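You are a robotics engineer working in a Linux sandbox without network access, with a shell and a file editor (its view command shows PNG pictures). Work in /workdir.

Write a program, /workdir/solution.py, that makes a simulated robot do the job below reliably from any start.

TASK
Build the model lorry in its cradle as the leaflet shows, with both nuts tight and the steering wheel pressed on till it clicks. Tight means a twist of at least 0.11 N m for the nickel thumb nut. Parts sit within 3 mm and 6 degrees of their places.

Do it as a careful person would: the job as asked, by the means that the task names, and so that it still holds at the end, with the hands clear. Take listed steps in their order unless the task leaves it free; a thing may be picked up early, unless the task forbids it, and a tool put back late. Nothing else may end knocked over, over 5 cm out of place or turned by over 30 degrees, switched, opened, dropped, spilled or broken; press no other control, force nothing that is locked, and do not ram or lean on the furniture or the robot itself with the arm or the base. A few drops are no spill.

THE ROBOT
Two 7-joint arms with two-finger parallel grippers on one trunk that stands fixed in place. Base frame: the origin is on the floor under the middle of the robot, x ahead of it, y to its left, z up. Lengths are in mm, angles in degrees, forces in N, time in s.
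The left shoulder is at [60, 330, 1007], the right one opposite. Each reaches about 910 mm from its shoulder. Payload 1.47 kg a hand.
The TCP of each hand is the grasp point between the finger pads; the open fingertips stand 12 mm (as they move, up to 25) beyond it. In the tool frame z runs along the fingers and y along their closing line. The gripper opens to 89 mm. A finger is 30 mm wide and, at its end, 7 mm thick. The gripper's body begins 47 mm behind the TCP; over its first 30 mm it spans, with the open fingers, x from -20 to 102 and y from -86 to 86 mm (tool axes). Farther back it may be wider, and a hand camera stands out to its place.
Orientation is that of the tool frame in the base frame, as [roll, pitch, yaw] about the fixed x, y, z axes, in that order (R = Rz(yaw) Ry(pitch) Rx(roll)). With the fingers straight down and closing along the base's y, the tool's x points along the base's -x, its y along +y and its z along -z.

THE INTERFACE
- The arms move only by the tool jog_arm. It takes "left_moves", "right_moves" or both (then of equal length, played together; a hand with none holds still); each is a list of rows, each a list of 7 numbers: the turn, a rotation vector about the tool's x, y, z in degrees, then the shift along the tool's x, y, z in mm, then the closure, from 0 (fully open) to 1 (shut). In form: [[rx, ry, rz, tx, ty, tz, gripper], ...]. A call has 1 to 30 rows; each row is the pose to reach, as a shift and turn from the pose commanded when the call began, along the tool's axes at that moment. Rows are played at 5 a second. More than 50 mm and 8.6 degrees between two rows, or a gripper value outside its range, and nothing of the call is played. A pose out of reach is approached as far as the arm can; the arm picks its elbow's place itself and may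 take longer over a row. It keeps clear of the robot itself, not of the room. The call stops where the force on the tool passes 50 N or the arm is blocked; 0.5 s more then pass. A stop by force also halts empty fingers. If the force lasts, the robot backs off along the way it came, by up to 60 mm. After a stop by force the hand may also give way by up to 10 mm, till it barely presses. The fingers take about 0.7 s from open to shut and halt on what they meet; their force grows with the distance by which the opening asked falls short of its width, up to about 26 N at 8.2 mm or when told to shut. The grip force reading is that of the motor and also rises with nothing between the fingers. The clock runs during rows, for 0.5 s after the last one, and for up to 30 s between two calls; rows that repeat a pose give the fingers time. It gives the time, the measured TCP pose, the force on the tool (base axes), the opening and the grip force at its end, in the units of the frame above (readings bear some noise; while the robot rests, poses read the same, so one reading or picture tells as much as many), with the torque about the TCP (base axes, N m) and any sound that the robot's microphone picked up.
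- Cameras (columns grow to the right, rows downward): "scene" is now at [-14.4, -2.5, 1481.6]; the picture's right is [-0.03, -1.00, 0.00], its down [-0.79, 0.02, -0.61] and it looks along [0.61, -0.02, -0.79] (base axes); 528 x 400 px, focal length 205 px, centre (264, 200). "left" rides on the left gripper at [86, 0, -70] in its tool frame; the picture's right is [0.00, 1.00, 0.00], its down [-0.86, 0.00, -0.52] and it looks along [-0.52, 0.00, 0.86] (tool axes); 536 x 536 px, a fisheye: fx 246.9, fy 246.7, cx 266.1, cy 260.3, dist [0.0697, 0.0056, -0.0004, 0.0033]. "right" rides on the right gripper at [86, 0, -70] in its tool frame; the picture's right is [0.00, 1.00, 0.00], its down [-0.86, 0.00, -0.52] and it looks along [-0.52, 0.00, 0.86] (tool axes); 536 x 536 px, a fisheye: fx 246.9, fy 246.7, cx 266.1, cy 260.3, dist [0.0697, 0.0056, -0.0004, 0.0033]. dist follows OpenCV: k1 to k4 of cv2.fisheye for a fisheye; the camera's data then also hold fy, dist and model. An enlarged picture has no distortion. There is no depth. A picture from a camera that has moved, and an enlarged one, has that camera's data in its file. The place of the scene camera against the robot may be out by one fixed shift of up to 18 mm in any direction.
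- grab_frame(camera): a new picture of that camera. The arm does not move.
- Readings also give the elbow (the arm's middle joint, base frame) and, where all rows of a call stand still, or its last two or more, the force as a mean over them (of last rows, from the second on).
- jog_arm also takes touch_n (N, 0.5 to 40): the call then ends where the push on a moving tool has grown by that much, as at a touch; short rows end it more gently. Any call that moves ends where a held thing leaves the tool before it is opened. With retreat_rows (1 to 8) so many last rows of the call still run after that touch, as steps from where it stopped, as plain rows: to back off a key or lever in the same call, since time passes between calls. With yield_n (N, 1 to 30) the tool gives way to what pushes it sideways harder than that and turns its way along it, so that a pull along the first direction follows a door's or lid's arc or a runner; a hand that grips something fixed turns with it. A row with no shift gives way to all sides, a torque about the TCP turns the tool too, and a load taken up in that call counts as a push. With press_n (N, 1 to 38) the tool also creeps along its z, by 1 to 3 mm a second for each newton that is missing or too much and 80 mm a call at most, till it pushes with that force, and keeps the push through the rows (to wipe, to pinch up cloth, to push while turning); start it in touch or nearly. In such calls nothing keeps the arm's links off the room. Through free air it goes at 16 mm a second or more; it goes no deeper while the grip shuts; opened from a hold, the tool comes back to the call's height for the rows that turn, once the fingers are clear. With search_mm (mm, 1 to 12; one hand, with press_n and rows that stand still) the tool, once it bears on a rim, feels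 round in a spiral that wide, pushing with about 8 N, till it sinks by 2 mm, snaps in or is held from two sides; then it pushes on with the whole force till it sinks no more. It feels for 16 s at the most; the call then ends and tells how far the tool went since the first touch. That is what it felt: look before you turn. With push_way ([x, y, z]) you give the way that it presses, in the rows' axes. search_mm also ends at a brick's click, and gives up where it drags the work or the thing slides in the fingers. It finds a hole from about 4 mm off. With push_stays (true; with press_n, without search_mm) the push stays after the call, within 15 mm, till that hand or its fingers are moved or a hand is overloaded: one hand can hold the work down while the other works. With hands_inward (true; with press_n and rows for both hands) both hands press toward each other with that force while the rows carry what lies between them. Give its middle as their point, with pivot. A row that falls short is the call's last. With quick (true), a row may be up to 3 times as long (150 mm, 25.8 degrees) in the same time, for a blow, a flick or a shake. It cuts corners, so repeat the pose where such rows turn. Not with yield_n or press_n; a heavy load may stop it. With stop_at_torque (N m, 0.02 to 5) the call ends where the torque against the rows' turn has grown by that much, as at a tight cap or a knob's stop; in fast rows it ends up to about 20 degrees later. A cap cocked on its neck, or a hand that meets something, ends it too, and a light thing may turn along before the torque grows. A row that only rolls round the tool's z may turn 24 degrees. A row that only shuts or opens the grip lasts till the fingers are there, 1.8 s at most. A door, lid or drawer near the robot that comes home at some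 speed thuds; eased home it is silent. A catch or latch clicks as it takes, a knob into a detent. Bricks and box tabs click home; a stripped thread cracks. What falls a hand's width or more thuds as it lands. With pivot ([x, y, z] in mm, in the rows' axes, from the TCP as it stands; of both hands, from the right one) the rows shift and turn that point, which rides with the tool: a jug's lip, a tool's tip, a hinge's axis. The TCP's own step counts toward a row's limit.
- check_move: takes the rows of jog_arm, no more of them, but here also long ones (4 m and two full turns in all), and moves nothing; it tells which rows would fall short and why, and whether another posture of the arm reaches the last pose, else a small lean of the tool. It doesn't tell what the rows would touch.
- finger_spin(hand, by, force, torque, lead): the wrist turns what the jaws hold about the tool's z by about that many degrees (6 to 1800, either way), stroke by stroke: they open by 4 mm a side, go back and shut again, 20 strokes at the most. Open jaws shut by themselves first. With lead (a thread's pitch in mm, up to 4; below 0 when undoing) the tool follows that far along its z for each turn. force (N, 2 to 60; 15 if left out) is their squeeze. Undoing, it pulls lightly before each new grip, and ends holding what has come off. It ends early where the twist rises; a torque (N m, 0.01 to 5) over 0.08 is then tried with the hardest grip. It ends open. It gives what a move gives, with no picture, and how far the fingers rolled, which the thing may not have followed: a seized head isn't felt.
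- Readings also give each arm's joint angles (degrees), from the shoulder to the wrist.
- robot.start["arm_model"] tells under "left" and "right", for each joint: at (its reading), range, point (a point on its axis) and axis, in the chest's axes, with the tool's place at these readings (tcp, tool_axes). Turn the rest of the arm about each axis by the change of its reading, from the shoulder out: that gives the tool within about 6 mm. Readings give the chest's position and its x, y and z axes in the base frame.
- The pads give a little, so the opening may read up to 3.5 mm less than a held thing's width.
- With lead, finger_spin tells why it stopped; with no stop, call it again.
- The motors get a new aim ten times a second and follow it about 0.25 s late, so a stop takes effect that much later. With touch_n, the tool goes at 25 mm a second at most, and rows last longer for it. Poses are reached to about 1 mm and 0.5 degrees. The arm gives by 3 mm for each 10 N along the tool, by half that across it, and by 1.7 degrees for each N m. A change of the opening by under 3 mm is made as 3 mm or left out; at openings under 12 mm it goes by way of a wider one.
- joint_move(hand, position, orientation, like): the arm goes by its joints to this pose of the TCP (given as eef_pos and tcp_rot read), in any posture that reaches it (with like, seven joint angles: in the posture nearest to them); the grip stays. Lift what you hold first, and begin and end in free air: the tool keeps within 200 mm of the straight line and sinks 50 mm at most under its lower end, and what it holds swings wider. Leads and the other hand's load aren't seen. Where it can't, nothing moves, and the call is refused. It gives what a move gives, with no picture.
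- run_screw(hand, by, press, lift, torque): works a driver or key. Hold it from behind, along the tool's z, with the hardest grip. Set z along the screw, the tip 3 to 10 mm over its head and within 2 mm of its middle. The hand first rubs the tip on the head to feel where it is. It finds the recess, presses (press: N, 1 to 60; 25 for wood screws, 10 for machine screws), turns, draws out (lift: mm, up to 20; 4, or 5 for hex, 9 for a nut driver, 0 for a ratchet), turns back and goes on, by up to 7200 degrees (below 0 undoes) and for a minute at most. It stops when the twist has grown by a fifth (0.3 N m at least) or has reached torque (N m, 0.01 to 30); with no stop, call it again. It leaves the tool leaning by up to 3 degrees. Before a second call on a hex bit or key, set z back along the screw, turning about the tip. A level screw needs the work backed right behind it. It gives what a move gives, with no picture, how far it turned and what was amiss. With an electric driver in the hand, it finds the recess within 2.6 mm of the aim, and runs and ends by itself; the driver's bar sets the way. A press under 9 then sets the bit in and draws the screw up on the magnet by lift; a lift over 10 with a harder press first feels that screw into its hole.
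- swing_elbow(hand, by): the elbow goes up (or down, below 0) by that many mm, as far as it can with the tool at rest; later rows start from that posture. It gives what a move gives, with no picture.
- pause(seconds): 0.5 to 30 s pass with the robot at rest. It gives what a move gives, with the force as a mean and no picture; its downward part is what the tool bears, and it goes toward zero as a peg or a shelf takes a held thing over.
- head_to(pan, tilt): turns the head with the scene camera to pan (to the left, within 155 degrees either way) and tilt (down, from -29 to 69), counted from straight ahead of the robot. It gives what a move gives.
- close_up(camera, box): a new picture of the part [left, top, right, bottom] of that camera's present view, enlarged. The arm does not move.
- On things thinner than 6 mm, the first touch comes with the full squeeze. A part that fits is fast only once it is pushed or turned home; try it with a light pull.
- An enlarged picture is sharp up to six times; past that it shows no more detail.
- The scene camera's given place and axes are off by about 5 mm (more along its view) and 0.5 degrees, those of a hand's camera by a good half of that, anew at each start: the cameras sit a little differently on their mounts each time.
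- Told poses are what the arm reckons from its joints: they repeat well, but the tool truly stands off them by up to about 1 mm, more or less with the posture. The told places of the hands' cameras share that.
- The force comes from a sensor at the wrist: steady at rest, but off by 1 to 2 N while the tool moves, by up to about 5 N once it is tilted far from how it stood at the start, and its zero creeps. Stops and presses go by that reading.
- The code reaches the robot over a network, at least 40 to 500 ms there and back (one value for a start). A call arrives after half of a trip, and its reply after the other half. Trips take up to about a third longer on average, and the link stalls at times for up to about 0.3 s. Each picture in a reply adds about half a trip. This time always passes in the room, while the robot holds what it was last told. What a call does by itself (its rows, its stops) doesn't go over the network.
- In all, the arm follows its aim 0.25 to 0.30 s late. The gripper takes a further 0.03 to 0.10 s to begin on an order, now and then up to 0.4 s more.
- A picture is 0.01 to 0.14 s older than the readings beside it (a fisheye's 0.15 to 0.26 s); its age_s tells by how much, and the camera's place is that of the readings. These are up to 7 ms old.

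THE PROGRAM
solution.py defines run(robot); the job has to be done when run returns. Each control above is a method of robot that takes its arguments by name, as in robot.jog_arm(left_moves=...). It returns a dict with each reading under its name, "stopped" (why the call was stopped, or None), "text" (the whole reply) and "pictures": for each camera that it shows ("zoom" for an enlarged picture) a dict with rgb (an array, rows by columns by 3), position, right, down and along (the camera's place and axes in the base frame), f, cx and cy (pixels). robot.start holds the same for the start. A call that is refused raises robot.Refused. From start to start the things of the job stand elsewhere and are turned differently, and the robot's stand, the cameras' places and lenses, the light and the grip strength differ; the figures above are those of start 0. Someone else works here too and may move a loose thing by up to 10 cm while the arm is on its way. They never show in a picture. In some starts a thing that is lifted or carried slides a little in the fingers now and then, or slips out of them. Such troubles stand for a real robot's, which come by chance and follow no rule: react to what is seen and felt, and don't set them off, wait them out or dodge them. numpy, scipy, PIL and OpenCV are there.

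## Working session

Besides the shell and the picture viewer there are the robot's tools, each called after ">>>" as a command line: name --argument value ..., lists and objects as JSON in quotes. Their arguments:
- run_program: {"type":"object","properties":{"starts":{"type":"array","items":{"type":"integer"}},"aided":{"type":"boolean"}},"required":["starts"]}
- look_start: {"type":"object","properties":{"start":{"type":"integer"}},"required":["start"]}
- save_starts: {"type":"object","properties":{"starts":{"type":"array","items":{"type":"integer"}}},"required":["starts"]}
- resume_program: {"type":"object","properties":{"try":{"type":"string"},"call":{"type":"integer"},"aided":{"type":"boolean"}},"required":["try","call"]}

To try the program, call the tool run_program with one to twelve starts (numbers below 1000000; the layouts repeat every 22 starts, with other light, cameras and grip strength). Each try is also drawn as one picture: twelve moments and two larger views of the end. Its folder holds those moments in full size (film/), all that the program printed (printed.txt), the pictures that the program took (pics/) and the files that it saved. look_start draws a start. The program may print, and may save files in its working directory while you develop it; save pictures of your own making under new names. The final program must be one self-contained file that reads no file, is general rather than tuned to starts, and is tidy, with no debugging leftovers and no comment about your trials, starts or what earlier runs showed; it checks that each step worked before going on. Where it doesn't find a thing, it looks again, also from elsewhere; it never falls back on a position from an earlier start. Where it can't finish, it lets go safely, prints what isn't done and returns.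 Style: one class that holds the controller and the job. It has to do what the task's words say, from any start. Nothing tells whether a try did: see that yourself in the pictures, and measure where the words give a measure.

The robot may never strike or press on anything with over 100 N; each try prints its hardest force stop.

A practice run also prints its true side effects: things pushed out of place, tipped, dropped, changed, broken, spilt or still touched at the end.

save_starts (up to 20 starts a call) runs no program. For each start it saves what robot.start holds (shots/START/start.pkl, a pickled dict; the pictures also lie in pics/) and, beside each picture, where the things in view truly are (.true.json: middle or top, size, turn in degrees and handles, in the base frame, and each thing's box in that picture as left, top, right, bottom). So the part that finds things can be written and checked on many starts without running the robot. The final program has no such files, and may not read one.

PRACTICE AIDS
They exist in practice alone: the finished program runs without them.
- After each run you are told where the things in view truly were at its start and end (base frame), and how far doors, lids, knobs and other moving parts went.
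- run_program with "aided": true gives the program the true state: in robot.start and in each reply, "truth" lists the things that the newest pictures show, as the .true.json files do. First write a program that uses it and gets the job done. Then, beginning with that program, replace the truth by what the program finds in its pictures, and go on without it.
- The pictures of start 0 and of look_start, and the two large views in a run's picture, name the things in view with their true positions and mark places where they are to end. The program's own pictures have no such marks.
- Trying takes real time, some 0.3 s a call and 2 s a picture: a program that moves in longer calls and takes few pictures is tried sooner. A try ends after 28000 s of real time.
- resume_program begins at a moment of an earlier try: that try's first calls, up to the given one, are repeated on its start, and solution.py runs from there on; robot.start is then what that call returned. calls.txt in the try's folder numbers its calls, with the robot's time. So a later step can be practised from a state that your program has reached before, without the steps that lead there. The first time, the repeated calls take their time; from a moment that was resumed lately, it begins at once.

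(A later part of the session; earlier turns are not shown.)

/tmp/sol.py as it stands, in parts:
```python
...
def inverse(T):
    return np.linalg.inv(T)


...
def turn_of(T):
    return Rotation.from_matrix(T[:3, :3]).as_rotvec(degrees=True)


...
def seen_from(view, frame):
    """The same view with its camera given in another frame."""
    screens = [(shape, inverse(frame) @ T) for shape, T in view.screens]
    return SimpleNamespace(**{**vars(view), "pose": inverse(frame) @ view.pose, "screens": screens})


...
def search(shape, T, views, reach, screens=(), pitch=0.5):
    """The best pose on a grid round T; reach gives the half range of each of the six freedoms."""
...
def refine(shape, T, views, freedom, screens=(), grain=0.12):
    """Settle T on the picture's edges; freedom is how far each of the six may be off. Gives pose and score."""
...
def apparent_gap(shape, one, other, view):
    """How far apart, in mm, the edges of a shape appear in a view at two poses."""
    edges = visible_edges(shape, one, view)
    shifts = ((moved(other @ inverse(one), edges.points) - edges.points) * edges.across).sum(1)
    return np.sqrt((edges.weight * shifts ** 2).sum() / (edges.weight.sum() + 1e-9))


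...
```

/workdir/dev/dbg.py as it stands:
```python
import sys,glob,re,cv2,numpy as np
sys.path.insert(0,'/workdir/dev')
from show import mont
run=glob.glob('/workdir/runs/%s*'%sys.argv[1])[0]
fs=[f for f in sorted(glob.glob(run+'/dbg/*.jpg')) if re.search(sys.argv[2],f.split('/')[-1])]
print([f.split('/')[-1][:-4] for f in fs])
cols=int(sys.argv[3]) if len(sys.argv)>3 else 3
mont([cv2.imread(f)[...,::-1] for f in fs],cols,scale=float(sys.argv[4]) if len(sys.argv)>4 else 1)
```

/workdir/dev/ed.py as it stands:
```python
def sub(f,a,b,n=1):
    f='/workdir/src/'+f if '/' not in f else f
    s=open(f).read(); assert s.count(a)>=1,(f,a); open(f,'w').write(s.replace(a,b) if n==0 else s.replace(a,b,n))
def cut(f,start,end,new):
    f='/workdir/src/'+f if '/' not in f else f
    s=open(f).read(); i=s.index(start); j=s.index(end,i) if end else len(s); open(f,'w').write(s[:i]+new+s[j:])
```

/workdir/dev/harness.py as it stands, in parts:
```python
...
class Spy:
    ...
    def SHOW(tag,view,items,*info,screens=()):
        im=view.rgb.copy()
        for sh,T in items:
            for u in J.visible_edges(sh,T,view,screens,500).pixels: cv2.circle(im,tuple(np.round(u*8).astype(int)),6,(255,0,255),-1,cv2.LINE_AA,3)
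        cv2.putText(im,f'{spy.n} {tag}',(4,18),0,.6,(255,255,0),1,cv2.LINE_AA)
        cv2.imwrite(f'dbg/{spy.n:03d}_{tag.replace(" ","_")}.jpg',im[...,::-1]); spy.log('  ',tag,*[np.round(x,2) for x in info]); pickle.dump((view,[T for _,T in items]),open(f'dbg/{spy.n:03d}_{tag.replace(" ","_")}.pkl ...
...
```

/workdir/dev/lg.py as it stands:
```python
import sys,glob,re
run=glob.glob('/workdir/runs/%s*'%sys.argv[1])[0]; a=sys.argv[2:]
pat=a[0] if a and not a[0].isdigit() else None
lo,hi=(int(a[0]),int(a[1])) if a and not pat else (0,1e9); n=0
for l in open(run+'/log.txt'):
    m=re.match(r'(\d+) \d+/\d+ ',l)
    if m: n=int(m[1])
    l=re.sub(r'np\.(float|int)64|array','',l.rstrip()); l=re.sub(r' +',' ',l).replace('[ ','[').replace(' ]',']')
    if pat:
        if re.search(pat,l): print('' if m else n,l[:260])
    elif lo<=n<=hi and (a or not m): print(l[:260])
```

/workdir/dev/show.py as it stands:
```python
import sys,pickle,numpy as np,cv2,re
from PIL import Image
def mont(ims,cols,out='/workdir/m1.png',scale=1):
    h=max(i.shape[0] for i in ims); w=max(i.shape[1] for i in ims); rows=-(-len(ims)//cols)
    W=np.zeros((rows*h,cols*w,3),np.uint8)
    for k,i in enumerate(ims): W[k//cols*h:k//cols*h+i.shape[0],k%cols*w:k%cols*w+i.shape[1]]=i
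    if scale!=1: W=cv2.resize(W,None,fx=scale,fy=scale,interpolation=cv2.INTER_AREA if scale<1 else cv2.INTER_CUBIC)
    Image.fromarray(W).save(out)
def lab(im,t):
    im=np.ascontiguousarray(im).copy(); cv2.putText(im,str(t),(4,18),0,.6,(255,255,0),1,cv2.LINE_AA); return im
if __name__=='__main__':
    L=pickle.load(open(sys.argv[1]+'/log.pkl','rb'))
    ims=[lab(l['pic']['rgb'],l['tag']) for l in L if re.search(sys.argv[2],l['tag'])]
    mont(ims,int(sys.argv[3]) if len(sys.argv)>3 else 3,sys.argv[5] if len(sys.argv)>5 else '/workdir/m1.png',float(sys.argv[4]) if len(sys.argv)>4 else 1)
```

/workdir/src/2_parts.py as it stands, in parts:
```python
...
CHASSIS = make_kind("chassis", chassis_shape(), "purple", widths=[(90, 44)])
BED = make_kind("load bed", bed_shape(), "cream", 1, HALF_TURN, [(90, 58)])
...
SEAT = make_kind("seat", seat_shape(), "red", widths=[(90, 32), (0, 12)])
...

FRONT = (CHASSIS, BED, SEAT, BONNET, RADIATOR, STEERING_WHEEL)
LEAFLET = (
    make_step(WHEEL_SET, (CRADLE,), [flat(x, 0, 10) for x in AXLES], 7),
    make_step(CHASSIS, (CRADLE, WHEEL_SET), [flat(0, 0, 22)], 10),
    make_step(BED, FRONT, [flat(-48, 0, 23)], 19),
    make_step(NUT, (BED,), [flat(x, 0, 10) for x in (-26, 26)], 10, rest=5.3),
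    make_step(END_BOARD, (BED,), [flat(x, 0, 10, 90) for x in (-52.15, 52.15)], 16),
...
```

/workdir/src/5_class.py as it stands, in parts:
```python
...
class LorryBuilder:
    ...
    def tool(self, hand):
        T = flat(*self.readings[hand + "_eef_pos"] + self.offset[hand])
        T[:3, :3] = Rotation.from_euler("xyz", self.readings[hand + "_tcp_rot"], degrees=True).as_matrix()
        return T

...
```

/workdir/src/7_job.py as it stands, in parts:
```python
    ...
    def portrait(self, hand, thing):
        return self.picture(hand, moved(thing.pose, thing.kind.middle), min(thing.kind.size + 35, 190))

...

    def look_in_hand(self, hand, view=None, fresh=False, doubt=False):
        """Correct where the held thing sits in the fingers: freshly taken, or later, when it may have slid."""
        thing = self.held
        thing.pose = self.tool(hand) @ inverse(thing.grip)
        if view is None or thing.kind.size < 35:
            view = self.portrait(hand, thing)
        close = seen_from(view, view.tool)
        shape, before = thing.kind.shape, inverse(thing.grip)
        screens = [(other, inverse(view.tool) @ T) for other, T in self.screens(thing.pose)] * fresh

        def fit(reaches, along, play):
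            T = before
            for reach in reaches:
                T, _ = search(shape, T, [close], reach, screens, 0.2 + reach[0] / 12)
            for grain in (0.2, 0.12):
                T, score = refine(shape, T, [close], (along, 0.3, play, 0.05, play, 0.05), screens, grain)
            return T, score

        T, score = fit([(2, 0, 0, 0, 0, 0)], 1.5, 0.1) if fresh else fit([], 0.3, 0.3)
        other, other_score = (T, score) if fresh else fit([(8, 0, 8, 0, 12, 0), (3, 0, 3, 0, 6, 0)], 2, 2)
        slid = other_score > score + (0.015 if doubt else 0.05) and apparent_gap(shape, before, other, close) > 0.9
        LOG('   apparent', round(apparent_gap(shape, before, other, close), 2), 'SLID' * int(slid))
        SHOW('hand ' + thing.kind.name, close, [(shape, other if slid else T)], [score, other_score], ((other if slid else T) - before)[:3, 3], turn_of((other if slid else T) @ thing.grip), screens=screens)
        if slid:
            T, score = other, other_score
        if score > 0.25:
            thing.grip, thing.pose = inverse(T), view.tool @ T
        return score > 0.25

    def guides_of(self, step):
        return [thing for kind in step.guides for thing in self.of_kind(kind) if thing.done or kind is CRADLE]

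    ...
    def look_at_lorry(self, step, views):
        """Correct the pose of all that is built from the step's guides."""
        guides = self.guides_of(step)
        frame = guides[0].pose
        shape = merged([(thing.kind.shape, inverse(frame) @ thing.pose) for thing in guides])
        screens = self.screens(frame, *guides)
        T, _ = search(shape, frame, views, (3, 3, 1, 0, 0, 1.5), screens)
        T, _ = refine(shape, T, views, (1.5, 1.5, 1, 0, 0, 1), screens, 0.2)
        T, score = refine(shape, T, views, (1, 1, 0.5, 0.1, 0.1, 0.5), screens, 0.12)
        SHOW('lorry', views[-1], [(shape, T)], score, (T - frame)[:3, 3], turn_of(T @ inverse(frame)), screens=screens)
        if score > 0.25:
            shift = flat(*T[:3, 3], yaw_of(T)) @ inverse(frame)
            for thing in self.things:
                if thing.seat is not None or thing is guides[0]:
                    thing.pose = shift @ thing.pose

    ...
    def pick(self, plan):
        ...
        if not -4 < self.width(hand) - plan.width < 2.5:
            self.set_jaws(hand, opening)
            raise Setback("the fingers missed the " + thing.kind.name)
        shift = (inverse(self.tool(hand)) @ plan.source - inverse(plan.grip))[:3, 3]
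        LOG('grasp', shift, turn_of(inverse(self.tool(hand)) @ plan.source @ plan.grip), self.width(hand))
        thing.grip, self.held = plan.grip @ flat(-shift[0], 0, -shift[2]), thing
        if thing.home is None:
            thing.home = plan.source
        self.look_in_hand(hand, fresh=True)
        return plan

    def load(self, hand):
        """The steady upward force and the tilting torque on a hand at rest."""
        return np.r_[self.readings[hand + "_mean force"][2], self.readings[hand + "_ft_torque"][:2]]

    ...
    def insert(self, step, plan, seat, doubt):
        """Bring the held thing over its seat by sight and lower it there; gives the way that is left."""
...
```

>>> run_program --starts '[0,3,7,9]'

```text
start 0: the program ran to its end; ended at 1174 s after 647 calls; force stops 0; side effects: none; picture: runs/035_start0/film.png
truly, at the start (base frame, mm): wheel set middle [429.0, 122.0, 759.0], turned 57.0 degrees; wheel set middle [366.0, 59.0, 759.0], turned 141.0 degrees; wheel set middle [553.0, 76.0, 759.0], turned -100.0 degrees; lorry chassis middle [489.0, -164.0, 767.0], turned -44.0 degrees; brass radiator middle [451.0, 38.0, 757.0], turned -124.0 degrees; teal bonnet middle [666.0, 65.0, 755.0], turned 174.0 degrees; red seat middle [702.0, 3.0, 753.0], turned 9.0 degrees; cream cab middle [475.0, 194.0, 769.0], turned -91.0 degrees; teal cab roof middle [517.0, 278.0, 747.0], turned 141.0 degrees; load bed middle [820.0, -315.0, 753.0], turned -156.0 degrees; side board middle [715.0, -249.0, 758.0], turned -46.0 degrees; side board middle [741.0, -224.0, 758.0], turned -46.0 degrees; end board middle [767.0, -200.0, 758.0], turned -46.0 degrees; end board middle [793.0, -175.0, 758.0], turned -46.0 degrees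; steering wheel middle [510.0, -78.0, 744.0], turned -94.0 degrees; nickel thumb nut middle [676.0, -284.0, 745.0], turned -112.0 degrees
truly, at the end (base frame, mm): wheel set middle [610.0, -70.0, 769.0], turned 135.0 degrees; wheel set middle [544.0, -3.0, 769.0], turned 135.0 degrees; wheel set middle [640.0, -100.0, 769.0], turned -45.0 degrees; lorry chassis middle [592.0, -51.0, 789.0], turned -46.0 degrees; brass radiator middle [525.0, 17.0, 802.0], turned 134.0 degrees; teal bonnet middle [543.0, -1.0, 800.0], turned -46.0 degrees; red seat middle [579.0, -37.0, 798.0], turned -46.0 degrees; cream cab middle [570.0, -29.0, 808.0], turned -46.0 degrees; teal cab roof middle [570.0, -29.0, 838.0], turned -46.0 degrees; load bed middle [625.0, -85.0, 798.0], turned 135.0 degrees; side board middle [643.0, -67.0, 809.0], turned 135.0 degrees; side board middle [607.0, -103.0, 809.0], turned 135.0 degrees; end board middle [588.0, -49.0, 809.0], turned -135.0 degrees; end board middle [662.0, -122.0, 809.0], turned 45.0 degrees; steering wheel middle [565.0, -24.0, 812.0], turned -5.0 degrees; nickel thumb nut middle [607.0, -67.0, 800.0], turned 174.0 degrees
The lorry is built.

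start 3: the program ran to its end; ended at 956 s after 540 calls; force stops 0; side effects: none; picture: runs/035_start3/film.png
truly, at the start (base frame, mm): wheel set middle [365.0, -68.0, 759.0], turned -89.0 degrees; wheel set middle [418.0, -138.0, 759.0], turned -113.0 degrees; wheel set middle [373.0, -219.0, 759.0], turned -80.0 degrees; lorry chassis middle [388.0, -400.0, 767.0], turned -80.0 degrees; brass radiator middle [635.0, -195.0, 757.0], turned -57.0 degrees; teal bonnet middle [546.0, -153.0, 755.0], turned -109.0 degrees; red seat middle [641.0, -97.0, 753.0], turned -169.0 degrees; cream cab middle [700.0, -121.0, 769.0], turned 29.0 degrees; teal cab roof middle [564.0, -51.0, 747.0], turned -64.0 degrees; load bed middle [394.0, -647.0, 753.0], turned -60.0 degrees; side board middle [488.0, -646.0, 758.0], turned -85.0 degrees; side board middle [524.0, -643.0, 758.0], turned -85.0 degrees; end board middle [560.0, -640.0, 758.0], turned -85.0 degrees; end board middle [595.0, -637.0, 758.0], turned -85.0 degrees; steering wheel middle [502.0, -78.0, 744.0], turned 3.0 degrees; nickel thumb nut middle [457.0, -316.0, 745.0], turned -17.0 degrees
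truly, at the end (base frame, mm): wheel set middle [532.0, -382.0, 769.0], turned -91.0 degrees; wheel set middle [533.0, -288.0, 769.0], turned -91.0 degrees; wheel set middle [532.0, -425.0, 769.0], turned -90.0 degrees; lorry chassis middle [532.0, -356.0, 789.0], turned -90.0 degrees; brass radiator middle [533.0, -261.0, 802.0], turned 90.0 degrees; teal bonnet middle [533.0, -286.0, 800.0], turned 90.0 degrees; red seat middle [532.0, -337.0, 798.0], turned -91.0 degrees; cream cab middle [533.0, -326.0, 808.0], turned -90.0 degrees; teal cab roof middle [533.0, -326.0, 838.0], turned -90.0 degrees; load bed middle [532.0, -404.0, 798.0], turned -90.0 degrees; side board middle [558.0, -404.0, 809.0], turned -90.0 degrees; side board middle [506.0, -404.0, 809.0], turned 90.0 degrees; end board middle [532.0, -352.0, 809.0], turned 0.0 degrees; end board middle [532.0, -456.0, 809.0], turned 180.0 degrees; steering wheel middle [533.0, -318.0, 812.0], turned -12.0 degrees; nickel thumb nut middle [532.0, -430.0, 800.0], turned -17.0 degrees
The lorry is built.

start 7: the program ran to its end; ended at 723 s after 317 calls; force stops 0; side effects: none; picture: runs/035_start7/film.png
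truly, at the start (base frame, mm): wheel set middle [353.0, 255.0, 759.0], turned 128.0 degrees; wheel set middle [306.0, 188.0, 759.0], turned -129.0 degrees; wheel set middle [491.0, 334.0, 759.0], turned -63.0 degrees; lorry chassis middle [518.0, 41.0, 767.0], turned -46.0 degrees; brass radiator middle [495.0, 127.0, 757.0], turned -135.0 degrees; teal bonnet middle [455.0, 189.0, 755.0], turned -41.0 degrees; red seat middle [395.0, 165.0, 753.0], turned -96.0 degrees; cream cab middle [623.0, 307.0, 769.0], turned -172.0 degrees; teal cab roof middle [769.0, 189.0, 747.0], turned -52.0 degrees; load bed middle [698.0, -134.0, 753.0], turned -8.0 degrees; side board middle [789.0, -1.0, 758.0], turned -44.0 degrees; side board middle [814.0, 25.0, 758.0], turned -44.0 degrees; end board middle [839.0, 51.0, 758.0], turned -44.0 degrees; end board middle [863.0, 77.0, 758.0], turned -44.0 degrees; steering wheel middle [528.0, 222.0, 744.0], turned -168.0 degrees; nickel thumb nut middle [529.0, -57.0, 745.0], turned 92.0 degrees
truly, at the end (base frame, mm): wheel set middle [645.0, 107.0, 769.0], turned 135.0 degrees; wheel set middle [675.0, 76.0, 769.0], turned 135.0 degrees; wheel set middle [579.0, 174.0, 769.0], turned -45.0 degrees; lorry chassis middle [628.0, 126.0, 789.0], turned -45.0 degrees; brass radiator middle [495.0, 127.0, 757.0], turned -135.0 degrees; teal bonnet middle [455.0, 189.0, 755.0], turned -41.0 degrees; red seat middle [395.0, 165.0, 753.0], turned -96.0 degrees; cream cab middle [623.0, 307.0, 769.0], turned -172.0 degrees; teal cab roof middle [769.0, 189.0, 747.0], turned -52.0 degrees; load bed middle [661.0, 92.0, 798.0], turned -45.0 degrees; side board middle [789.0, -1.0, 758.0], turned -44.0 degrees; side board middle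 [814.0, 25.0, 758.0], turned -44.0 degrees; end board middle [838.0, 54.0, 758.0], turned -44.0 degrees; end board middle [864.0, 77.0, 758.0], turned -44.0 degrees; steering wheel middle [528.0, 222.0, 744.0], turned -168.0 degrees; nickel thumb nut middle [643.0, 110.0, 800.0], turned -176.0 degrees
SLIP end board 316
EXC RuntimeError('slip')

start 9: the program ran to its end; ended at 936 s after 530 calls; force stops 0; side effects: none; picture: runs/035_start9/film.png
truly, at the start (base frame, mm): wheel set middle [329.0, -51.0, 759.0], turned -93.0 degrees; wheel set middle [264.0, -189.0, 759.0], turned 4.0 degrees; wheel set middle [529.0, -299.0, 759.0], turned -94.0 degrees; lorry chassis middle [307.0, -411.0, 767.0], turned 45.0 degrees; brass radiator middle [306.0, -251.0, 757.0], turned 96.0 degrees; teal bonnet middle [373.0, -152.0, 755.0], turned -87.0 degrees; red seat middle [508.0, -174.0, 753.0], turned 113.0 degrees; cream cab middle [584.0, -104.0, 769.0], turned 130.0 degrees; teal cab roof middle [517.0, -378.0, 747.0], turned 174.0 degrees; load bed middle [287.0, -608.0, 753.0], turned 53.0 degrees; side board middle [415.0, -573.0, 758.0], turned -90.0 degrees; side board middle [451.0, -573.0, 758.0], turned -90.0 degrees; end board middle [487.0, -573.0, 758.0], turned -90.0 degrees; end board middle [523.0, -573.0, 758.0], turned -90.0 degrees; steering wheel middle [548.0, -482.0, 744.0], turned -124.0 degrees; nickel thumb nut middle [573.0, -676.0, 745.0], turned 71.0 degrees
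truly, at the end (base frame, mm): wheel set middle [433.0, -382.0, 769.0], turned -90.0 degrees; wheel set middle [433.0, -425.0, 769.0], turned -90.0 degrees; wheel set middle [433.0, -288.0, 769.0], turned -90.0 degrees; lorry chassis middle [433.0, -356.0, 789.0], turned -90.0 degrees; brass radiator middle [432.0, -261.0, 802.0], turned 90.0 degrees; teal bonnet middle [433.0, -286.0, 800.0], turned 90.0 degrees; red seat middle [433.0, -337.0, 798.0], turned -90.0 degrees; cream cab middle [433.0, -326.0, 808.0], turned 90.0 degrees; teal cab roof middle [434.0, -325.0, 838.0], turned 90.0 degrees; load bed middle [434.0, -404.0, 798.0], turned -90.0 degrees; side board middle [408.0, -404.0, 809.0], turned -90.0 degrees; side board middle [460.0, -405.0, 809.0], turned -90.0 degrees; end board middle [434.0, -352.0, 809.0], turned 0.0 degrees; end board middle [434.0, -457.0, 809.0], turned -180.0 degrees; steering wheel middle [433.0, -318.0, 812.0], turned 41.0 degrees; nickel thumb nut middle [433.0, -378.0, 800.0], turned -126.0 degrees
The lorry is built.
```

```bash
cd /workdir; python3 dev/lg.py 035_start7 310 317 | cut -c1-260; for s in 0 3 7 9; do echo == $s; python3 dev/lg.py 035_start$s 'SETB|SLID|down [1-9]|reach' | cut -c1-120; python3 dev/lg.py 035_start$s 'side \(' | wc -l; done; grep -h "left the tool" runs/020_start8/log.txt runs/023_start7/log.txt | cut -c1-200
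```

```text
310 536/712 jog_a l 6 [833.7, 57.3, 808.1] [-179.9, -29.7, -43.9] w 17.5 F [0.5, -0.5, -0.1] [25, 76, -26, 36, 48, 49, -45]
311 537/713 jog_a l 2 {'touch_n': 3} [833.6, 57.1, 795.4] [179.8, -30.1, -43.7] w 17.5 F [0.1, -0.6, -0.8] [25, 76, -25, 36, 48, 48, -46]
312 537/715 jog_a l 4 {'touch_n': 3} [834.2, 56.6, 788.8] [179.8, -30.1, -43.7] w 17.5 F [0.4, -0.4, -0.5] [24, 78, -24, 35, 48, 47, -46]
313 538/717 jog_a l 2 [834.2, 56.7, 788.9] [179.8, -30.1, -43.7] w 2.0 F [0.5, -0.3, -0.5] [24, 78, -24, 35, 48, 47, -46]
grasp [-0.38 0.05 -0.58] [0.19 -0.1 0.02] 2.0
 apparent 0.56
 hand end board [0.48 0.48] [0.51 0.56 0.] [0.01 -0. -0.01]
315 540/719 jog_a l 3 [834.4, 57.5, 834.0] [179.8, -30.1, -43.7] w 2.0 F [0.5, -0.6, -0.3] [25, 73, -25, 37, 46, 50, -45]
316 541/721 jog_a l 16 [801.3, 48.1, 873.3] [179.7, -30.0, -26.5] w 0.0 F [0.2, -0.7, 0.1] [40, 59, -35, 62, 47, 40, -29] stopped in row 4 (left hand): the held thing left the tool; the comman
Traceback (most recent call last):
 File "/workdir/dev/harness.py", line 69, in main
 try: then(J,b,types.SimpleNamespace(**extra)) if then else b.run()
 ~~~~~^^
 File "job.py", line 1559, in run
 self.build()
 ~~~~~~~~~~^^
 File "job.py", line 1546, in build
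 self.carry_out(step)
 ~~~~~~~~~~~~~~^^^^^^
 File "job.py", line 1534, in carry_out
 self.advance(step)
 ~~~~~~~~~~~~^^^^^^
 File "job.py", line 1507, in advance
 return self.place(step, plan, seats[plan.goal])
 ~~~~~~~~~~^^^^^^^^^^^^^^^^^^^^^^^^^^^^^^
 File "job.py", line 1428, in place
 if self.insert(step, plan, seat, attempt > 0) < 2:
 ~~~~~~~~~~~^^^^^^^^^^^^^^^^^^^^^^^^^^^^^^^
 File "job.py", line 1409, in insert
 self.travel(hand, self.raised_clear(hand, flat(*back) @ aim(step.entry + 5)))
 ~~~~~~~~~~~^^^^^^^^^^^^^^^^^^^^^^^^^^^^^^^^^^^^^^^^^^^^^^^^^^^^^^^^^^^^^^^^^^
 File "job.py", line 974, in travel
 if not self.follow(hand, straight_up) or not self.follow(hand, stations + straight_down + [goal] * descend, opening):
 ~~~~~~~~~~~^^^^^^^^^^^^^^^^^^^^^^^^^^^^^^^^^^^^^^^^^^^^^^^^^^^^^^^^^^^^
 File "job.py", line 883, in follow
 return self.play(hand, poses + poses[-1:], opening, **options)
 ~~~~~~~~~^^^^^^^^^^^^^^^^^^^^^^^^^^^^^^^^^^^^^^^^^^^^^^
 File "job.py", line 874, in play
 reply = self.call("jog_arm", **{hand + "_moves": rows}, **options)
 File "job.py", line 851, in call
 reply = getattr(self.robot, name)(**arguments)
 File "/workdir/dev/harness.py", line 27, in f
 if 'left the tool' in (r.get('stopped') or '') and os.path.exists('/workdir/dev/ABORT'): print('SLIP',s.b.held and s.b.held.kind.name,s.n); s.r.pause(seconds=1); raise RuntimeError('slip')
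 ^^^^^^^^^^^^^^^^^^^^^^^^^^
RuntimeError: slip

== 0
432 down 1.2 [1.26 -0.46 1.48]
449  apparent 0.99 SLID
480 down 2.8 [-1.71 -0.19 3.14]
483  apparent 1.07 SLID
528 down 1.6 [1.77 1.92 1.92]
19
== 3
1
== 7
165  apparent 1.16 SLID
1
== 9
1
105 133/212 jog_a l 2  [436.2, 19.4, 817.0] [-180.0, -0.1, 0.1] w 0.0 F [-0.5, -0.6, -0.2] [62, 17, -23, 124, 10, 41, 32] stopped in row 2 (left hand): the held thing left the tool; the comman 
115 179/268 jog_a l 17  [462.4, 156.1, 842.0] [180.0, 0.1, -76.3] w 0.0 F [0.3, 0.1, 0.3] [65, 7, -42, 133, 7, 42, -58] stopped in row 7 (left hand): the held thing left the tool; the comman 
```

```bash
cd /workdir; python3 dev/lg.py 035_start0 'placed|down|SLID|hand .* board|hand seat|refit .* board' | cut -c1-140 | sed -n '11,50p'; python3 dev/lg.py 035_start7 'hand (cha|load)|placed' | cut -c1-130 | head -12
```

```text
205 down -0.4 [0.04 -0.72 5.23]
207  placed nut [0.56 0.55 0.56 0.55] [-1.52 0.67 2.22] [-0.26 0.19 0.06] 1.65 2.28
248  placed nut [0.58 0.58 0.54 0.26] [-0.24 0.4 -0.23] [-0.02 -0.35 0.] 0.49 -0.17
269 down -0.5 [0.13 0.16 5.15]
271  placed nut [0.54 0.54 0.54 0.53] [-0.54 1.38 2.21] [-0.07 0.03 0.06] 1.48 2.22
312  placed nut [0.56 0.55 0.54 0.5] [0.22 -0.61 0.1] [-0.01 0.09 0.02] 0.65 0.12
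316  refit end board [0.84] [0.75 -0.58 -0.79] -0.2
322  hand end board [0.68 0.68] [-0.23 0.18 -0.] [-0. -0. 0.]
325  hand end board [0.66 0.68] [-0.06 -0.01 -0.01] [-0. 0.02 0.01]
328  hand end board [0.67 0.7] [-0.02 -0.02 0.02] [0. 0.02 0.]
332 down 0.6 [0.11 0.08 0.88]
334  placed end board [0.85 0.85 0.81 0.77] [-0.16 -0.2 -0.02] [0.05 -0.11 0.15] 0.28 0.02
337  refit end board [0.77] [0.02 -1.05 0.03] 0.08
343  hand end board [0.62 0.62] [0.49 -0.01 0.01] [0. -0. 0.]
346  hand end board [0.49 0.4] [-0.07 -0.11 -0.03] [-0. 0.02 0.01]
349  hand end board [0.53 0.56] [-0.05 0.03 0.03] [-0. 0.01 0.01]
353 down 0.3 [-0.09 -0.01 0.55]
355  placed end board [0.73 0.73 0.71 0.71] [0.05 0.23 -0.12] [-0.12 0.15 0.35] 0.28 -0.07
358  refit side board [0.83] [-0.94 -0.49 -0.72] 0.28
364  hand side board [0.61 0.61] [1.09 0.22 0.] [0. 0. 0.01]
367  hand side board [0.74 0.71] [-0.05 -0.09 0.] [-0. -0.01 0.01]
370  hand side board [0.77 0.76] [-0.01 0.05 0.08] [0. 0.01 -0.02]
374 down -0.5 [-0.27 0.2 -0.16]
376  placed side board [0.86 0.86 0.85 0.83] [0.4 0.15 -0.18] [-0.01 -0.08 0.26] 0.41 -0.11
379  refit side board [0.81] [-0.83 0.07 0.63] 0.24
385  hand side board [0.76 0.76] [1.55 0.33 0.01] [0.01 0. 0.]
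388  hand side board [0.61 0.68] [-0.04 -0.18 0.02] [-0. 0.01 0.01]
391  hand side board [0.65 0.55] [-0.01 -0.01 0.06] [0. 0.03 0.]
432 down 1.2 [1.26 -0.46 1.48]
434  placed side board [0.86 0.82 0.83 0.77] [0.18 -0.28 0.11] [-0.35 -0.28 -0.26] 0.22 0.34
443  hand seat [0.76 0.76] [-0.24 0.32 -0.02] [0. 0.01 -0.]
446  hand seat [0.6 0.62] [0.26 -0.13 -0.06] [-0. 0.01 0.]
449  apparent 0.99 SLID
449  hand seat [0.48 0.53] [-1.47 0.08 -2.33] [-0. -6.14 0.]
451  hand seat [0.5 0.51] [0.12 0.02 0.1] [0. 0.34 -0.]
480 down 2.8 [-1.71 -0.19 3.14]
483  apparent 1.07 SLID
483  hand seat [0.53 0.69] [1.92 -0.04 1.41] [0. 5.51 0.]
486  hand seat [0.5 0.45] [0.03 0.01 -0.02] [0. 0.07 0.]
528 down 1.6 [1.77 1.92 1.92]
87  placed wheel set [0.61 0.6 0.42 0.33] [-0.66 0.15 -0.33] [-0.43 -0.22 -0.05] 0.79 0.01
110  placed wheel set [0.59 0.59 0.43 0.34] [0.3 -0.84 -0.33] [-0.38 0.14 0.22] 0.79 -0.05
130  placed wheel set [0.7 0.7 0.5 0.36] [0.11 0.06 -0.76] [-0.04 0.06 -0.35] 0.15 -0.72
139  hand chassis [0.59 0.59] [-0.1 -0.12 -0.01] [-0. -0.02 0.03]
142  hand chassis [0.73 0.73] [0.46 0.02 -0.16] [0. -0.05 0.02]
145  hand chassis [0.7 0.7] [0.1 -0.03 -0.1] [-0. 0.31 0.02]
153  placed chassis [0.72 0.72 0.71 0.71] [0.37 0.4 -0.56] [0.14 0.48 0.2] 0.78 0.34
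162  hand load bed [0.63 0.63] [-0.53 -0.19 0.02] [0.01 0. -0.03]
165  hand load bed [0.35 0.76] [-2.54 0. 4.69] [0. -2.75 -0.]
168  hand load bed [0.63 0.63] [-0.02 -0.04 -0.19] [0. -0.12 -0.01]
174  placed load bed [0.67 0.66 0.66 0.66] [0.14 0.32 0.18] [0.06 0.26 0.32] 0.37 0.47
197  placed nut [0.5 0.52 0.52 0.51] [-0.94 1.44 2.08] [-0.08 0.31 0.07] 1.71 2.14
```

```bash
cd /workdir; python3 dev/lg.py 035_start0 434 532 | grep -v "jog_a\|apparent" | cut -c1-130 | tr '\n' ';' | cut -c1-2600; python3 dev/dbg.py 035_start0 '^(44.|45.|48.|53[01])_' 5 0.6
```

```text
 lorry 0.64 [-1.05 1.41 -0.75] [0.01 -0. 0.09]; placed side board [0.86 0.82 0.83 0.77] [0.18 -0.28 0.11] [-0.35 -0.28 -0.26] 0.22 0.34;plan seat ('right', 'c8.7 w32', 'tip', ([6.06, -0. , 6.15]), ([180., 10., 0.]), 'goal 0 room 2.1'); refit seat [0.78 0.28] [0.45 -0.88 0.01] -0.76;plan seat ('right', 'c7.4 w32', 'tip', ([6.06, -0. , 6.15]), ([180., 10., 0.]), 'goal 0 room 3.4');grasp [0.49 -0. 0.18] [0.04 0.1 -0.2] 32.0; hand seat [0.76 0.76] [-0.24 0.32 -0.02] [0. 0.01 -0.]; hand seat [0.6 0.62] [0.26 -0.13 -0.06] [-0. 0.01 0.]; lorry 0.58 [1.59 -0.05 0.58] [0.01 0.01 -1.07];error [33.3 -31.84] [-0.31 -0.21 -1.17]; hand seat [0.48 0.53] [-1.47 0.08 -2.33] [-0. -6.14 0.]; lorry 0.52 [-0.06 0.02 -0.39] [-0.01 -0.02 0.05];error [-0.99 0.29] [-4.7 -4.44 -0.01]; hand seat [0.5 0.51] [0.12 0.02 0.1] [0. 0.34 -0.]; lorry 0.5 [-0.05 0.01 -0.18] [-0.01 -0.03 0.02];error [-0.69 0.09] [0.1 0.14 0.06];hover [0.41 -0.11] [0.16 0.16 0.04];step 2.9 2.2 [-0.01 0.06];step 2.9 3.8 [0. 0.03];side (1, 0) 2.9;step 3.0 2.0 [0.02 0.04];step 3.0 4.4 [-0.03 0.06];side (0, -1) 3.0;step 2.8 2.2 [0.01 0.04];step 2.8 3.7 [-0.02 0.06];side (1, -1) 2.8;step 2.9 2.1 [0. 0.04];step 2.7 4.3 [-0.04 0.09];side (0, 1) 2.7;step 3.0 2.2 [-0.06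 0.03];step 3.0 3.2 [-0.04 0.03];side (1, 1) 3.0;step 3.0 2.1 [-0.01 0.03];step 2.9 4.1 [-0.04 0.04];side (-1, 0) 2.9;step 2.9 2.0 [-0.02 0.04];step 2.8 4.1 [-0.06 0.03];down 2.8 [-1.71 -0.19 3.14]; hand seat [0.53 0.69] [1.92 -0.04 1.41] [0. 5.51 0.]; lorry 0.62 [-1.35 -1.49 0.17] [0.01 0. 1.17];error [30.13 -34.32] [3.98 3.99 1.23]; hand seat [0.5 0.45] [0.03 0.01 -0.02] [0. 0.07 0.]; lorry 0.53 [-0.07 0.07 0.26] [-0.01 -0. -0.09];error [0.53 0.48] [0.16 0.01 0.13];hover [-0.07 -0.02] [-0.21 0.07 0.19];step 1.9 -2.1 [-0.08 0.];step 1.8 0.0 [-0.12 0.04];step 1.8 1.7 [-0.13 0.05];side (-1, 0) 1.8;step 1.7 -1.9 [-0.08 -0.01];step 1.6 0.0 [-0.1 -0.01];step 1.6 1.7 [-0.16 0.];side (0, -1) 1.6;step 1.8 -1.9 [-0.08 -0.02];step 1.7 -0.0 [-0.1 -0.02];step 1.7 1.6 [-0.13 0.02];side (0, 1) 1.7;step 1.6 -1.9 [-0.04 -0.02];step 1.6 -0.0 [-0.09 0.];step 1.6 1.6 [-0.08 0.02];step 1.6 -2.0 [-0.02 0.01];step 1.7 -0.1 [-0.07 0.];step 1.7 1.6 [-0.07 0.02];step 1.7 -1.9 [-0.06 -0.03];step 1.7 -0.0 [-0.06 0.01];step 1.7 1.6 [-0.09 0.03];step 1.7 -1.9 [-0.06 -0.01];step 1.7 0.0 [-0.06 -0.02];step 1.7 1.7 [-0.1 0.02];step 1.7 -1.9 [-0.02 -0.01];step 1.6 -0.0 [-0.07 0.03];step 1.6 1.6 [-0.09 0.03];step 1.6 -1.9 [-0.05 -0.02];step 1.6 0.0 [-0.07 0.01];step 1.6 1.7 [-0.08 0.];down 1.6 [1.77 1.92 1.92]; lorry 0.57 [0.97 2.2 -0.68] [-0.01 -0.02 -0.69]; placed seat [0.6 0.61 0.6
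['444_hand_seat', '447_hand_seat', '447_lorry', '450_hand_seat', '450_lorry', '452_hand_seat', '452_lorry', '484_hand_seat', '484_lorry', '487_hand_seat', '487_lorry', '531_lorry', '531_placed_seat']
```

```bash
cd /workdir; cat > /tmp/e.py <<'EOF'
import sys; sys.path.insert(0,'/workdir/dev')
from ed import *
cut('7_job.py','    def look_in_hand(','    def guides_of','''    def look_in_hand(self, hand, view=None, doubt=False):
        """Correct where the held thing sits in the fingers, in case it has slid; tells whether it is seen there."""
        thing = self.held
        thing.pose = self.tool(hand) @ inverse(thing.grip)
        if view is None or thing.kind.size < 35:
            view = self.portrait(hand, thing)
        close, shape, before = seen_from(view, view.tool), thing.kind.shape, inverse(thing.grip)

        def fit(reaches, play):
            T = before
            for reach in reaches:
                T, _ = search(shape, T, [close], reach, pitch=0.2 + reach[0] / 12)
            for grain in (0.2, 0.12):
                T, score = refine(shape, T, [close], (max(play, 0.5), 0.3, play, 0.05, play, 0.05), grain=grain)
            return T, score

        T, score = fit([], 0.25)
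        other, other_score = fit([(9, 0, 9, 0, 14, 0), (3, 0, 3, 0, 6, 0)], 2)
        slid = other_score > score + (0.02 if doubt else 0.1) and apparent_gap(shape, before, other, close) > 0.9
        LOG('   apparent', round(apparent_gap(shape, before, other, close), 2), 'SLID' * int(slid))
        SHOW('hand ' + thing.kind.name, close, [(shape, other if slid else T)], [score, other_score], ((other if slid else T) - before)[:3, 3], turn_of((other if slid else T) @ thing.grip))
        if slid:
            T, score = other, other_score
        if score > 0.25:
            thing.grip, thing.pose = inverse(T), view.tool @ T
        return score > 0.25

''')
sub('7_job.py','''        self.look_in_hand(hand, fresh=True)
''','')
sub('7_job.py','''"""The steady upward force and the tilting torque on a hand at rest."""
        return np.r_[self.readings[hand + "_mean force"][2], ''','''"""The upward force and the tilting torque on a hand at rest."""
        return np.r_[self.readings[hand + "_force"][2], ''')
sub('7_job.py','''                if thing.seat is not None or thing is guides[0]:
''','''                if thing is guides[0] or (thing.seat is not None and RANK[thing.kind.name] > RANK.get(guides[0].kind.name, -1)):
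''')
sub('7_job.py','(3, 3, 1, 0, 0, 1.5), screens)','(3, 3, 1, 0, 0, 2), screens)')
sub('7_job.py','"""Correct the pose of all that is built from the step\'s guides."""','"""Correct the pose of the step\'s guides and of all that is built on them."""')
sub('2_parts.py','FRONT = (CHASSIS, BED, SEAT','FRONT = (CHASSIS, SEAT')
s=open('/workdir/src/2_parts.py').read()
s=s.rstrip('\n')+'\nRANK = {step.kind.name: number for number, step in enumerate(LEAFLET)}\n'
open('/workdir/src/2_parts.py','w').write(s)
EOF
python3 /tmp/e.py; cat > dev/sum.py <<'EOF'
import sys,glob,re
for run in sorted(glob.glob('/workdir/runs/%s*'%sys.argv[1])):
    L=open(run+'/log.txt').read().splitlines(); out=[]; n=0; sides=0; kind=''
    for l in L:
        m=re.match(r'(\d+) \d+/\d+ ',l)
        if m:
            n=int(m[1])
            if 'left the tool' in l: out.append('%d SLIP %s'%(n,kind))
            if 'out of reach' in l: out.append('%d REACH '%n+l.split('arm can')[1][4:90])
            continue
        l=re.sub(r' +',' ',l).strip()
        if l.startswith('plan'): kind=re.match(r"plan ([a-z ]+)",l)[1].strip()
        if l.startswith('plan') and l.endswith('None'): out.append('%d noplan %s'%(n,kind)) if not out or 'noplan' not in out[-1] else 0
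        if l.startswith('side ('): sides+=1
        if l.startswith('down'):
            if sides>2 or float(l.split()[1])>1.2: out.append('%d %s sides %d left %s'%(n,kind,sides,l.split()[1]))
            sides=0
        if 'SLID' in l: out.append('%d slid %s %s'%(n,kind,l.split()[1]))
        if l.startswith('SETBACK'): out.append('%d %s'%(n,l))
        if l.startswith('press') and 'snap' not in l: out.append('%d %s'%(n,l))
        if l.startswith(('lorry','refit','placed')):
            sc=max(map(float,re.findall(r'\d\.\d+',re.match(r'[a-z ]+(\[[^\]]*\]|\S+)',l)[1])))
            if sc<0.45: out.append('%d low %s %s %.2f'%(n,l[:6],kind,sc))
    print(run.split('/')[-1],n,'calls |','; '.join(out)[:int(sys.argv[2]) if len(sys.argv)>2 else 900],'|',L[-1][:60])
EOF
python3 dev/sum.py 035
```

```text
035_start0 647 calls | 432 side board sides 8 left 1.2; 449 slid seat 0.99; 480 seat sides 6 left 2.8; 483 slid seat 1.07; 528 seat sides 3 left 1.6 | FINISHED []
035_start3 540 calls |  | FINISHED []
035_start7 316 calls | 165 slid load bed 1.16; 316 SLIP end board | 
035_start9 530 calls | 264 low placed nut 0.41 | FINISHED []
```

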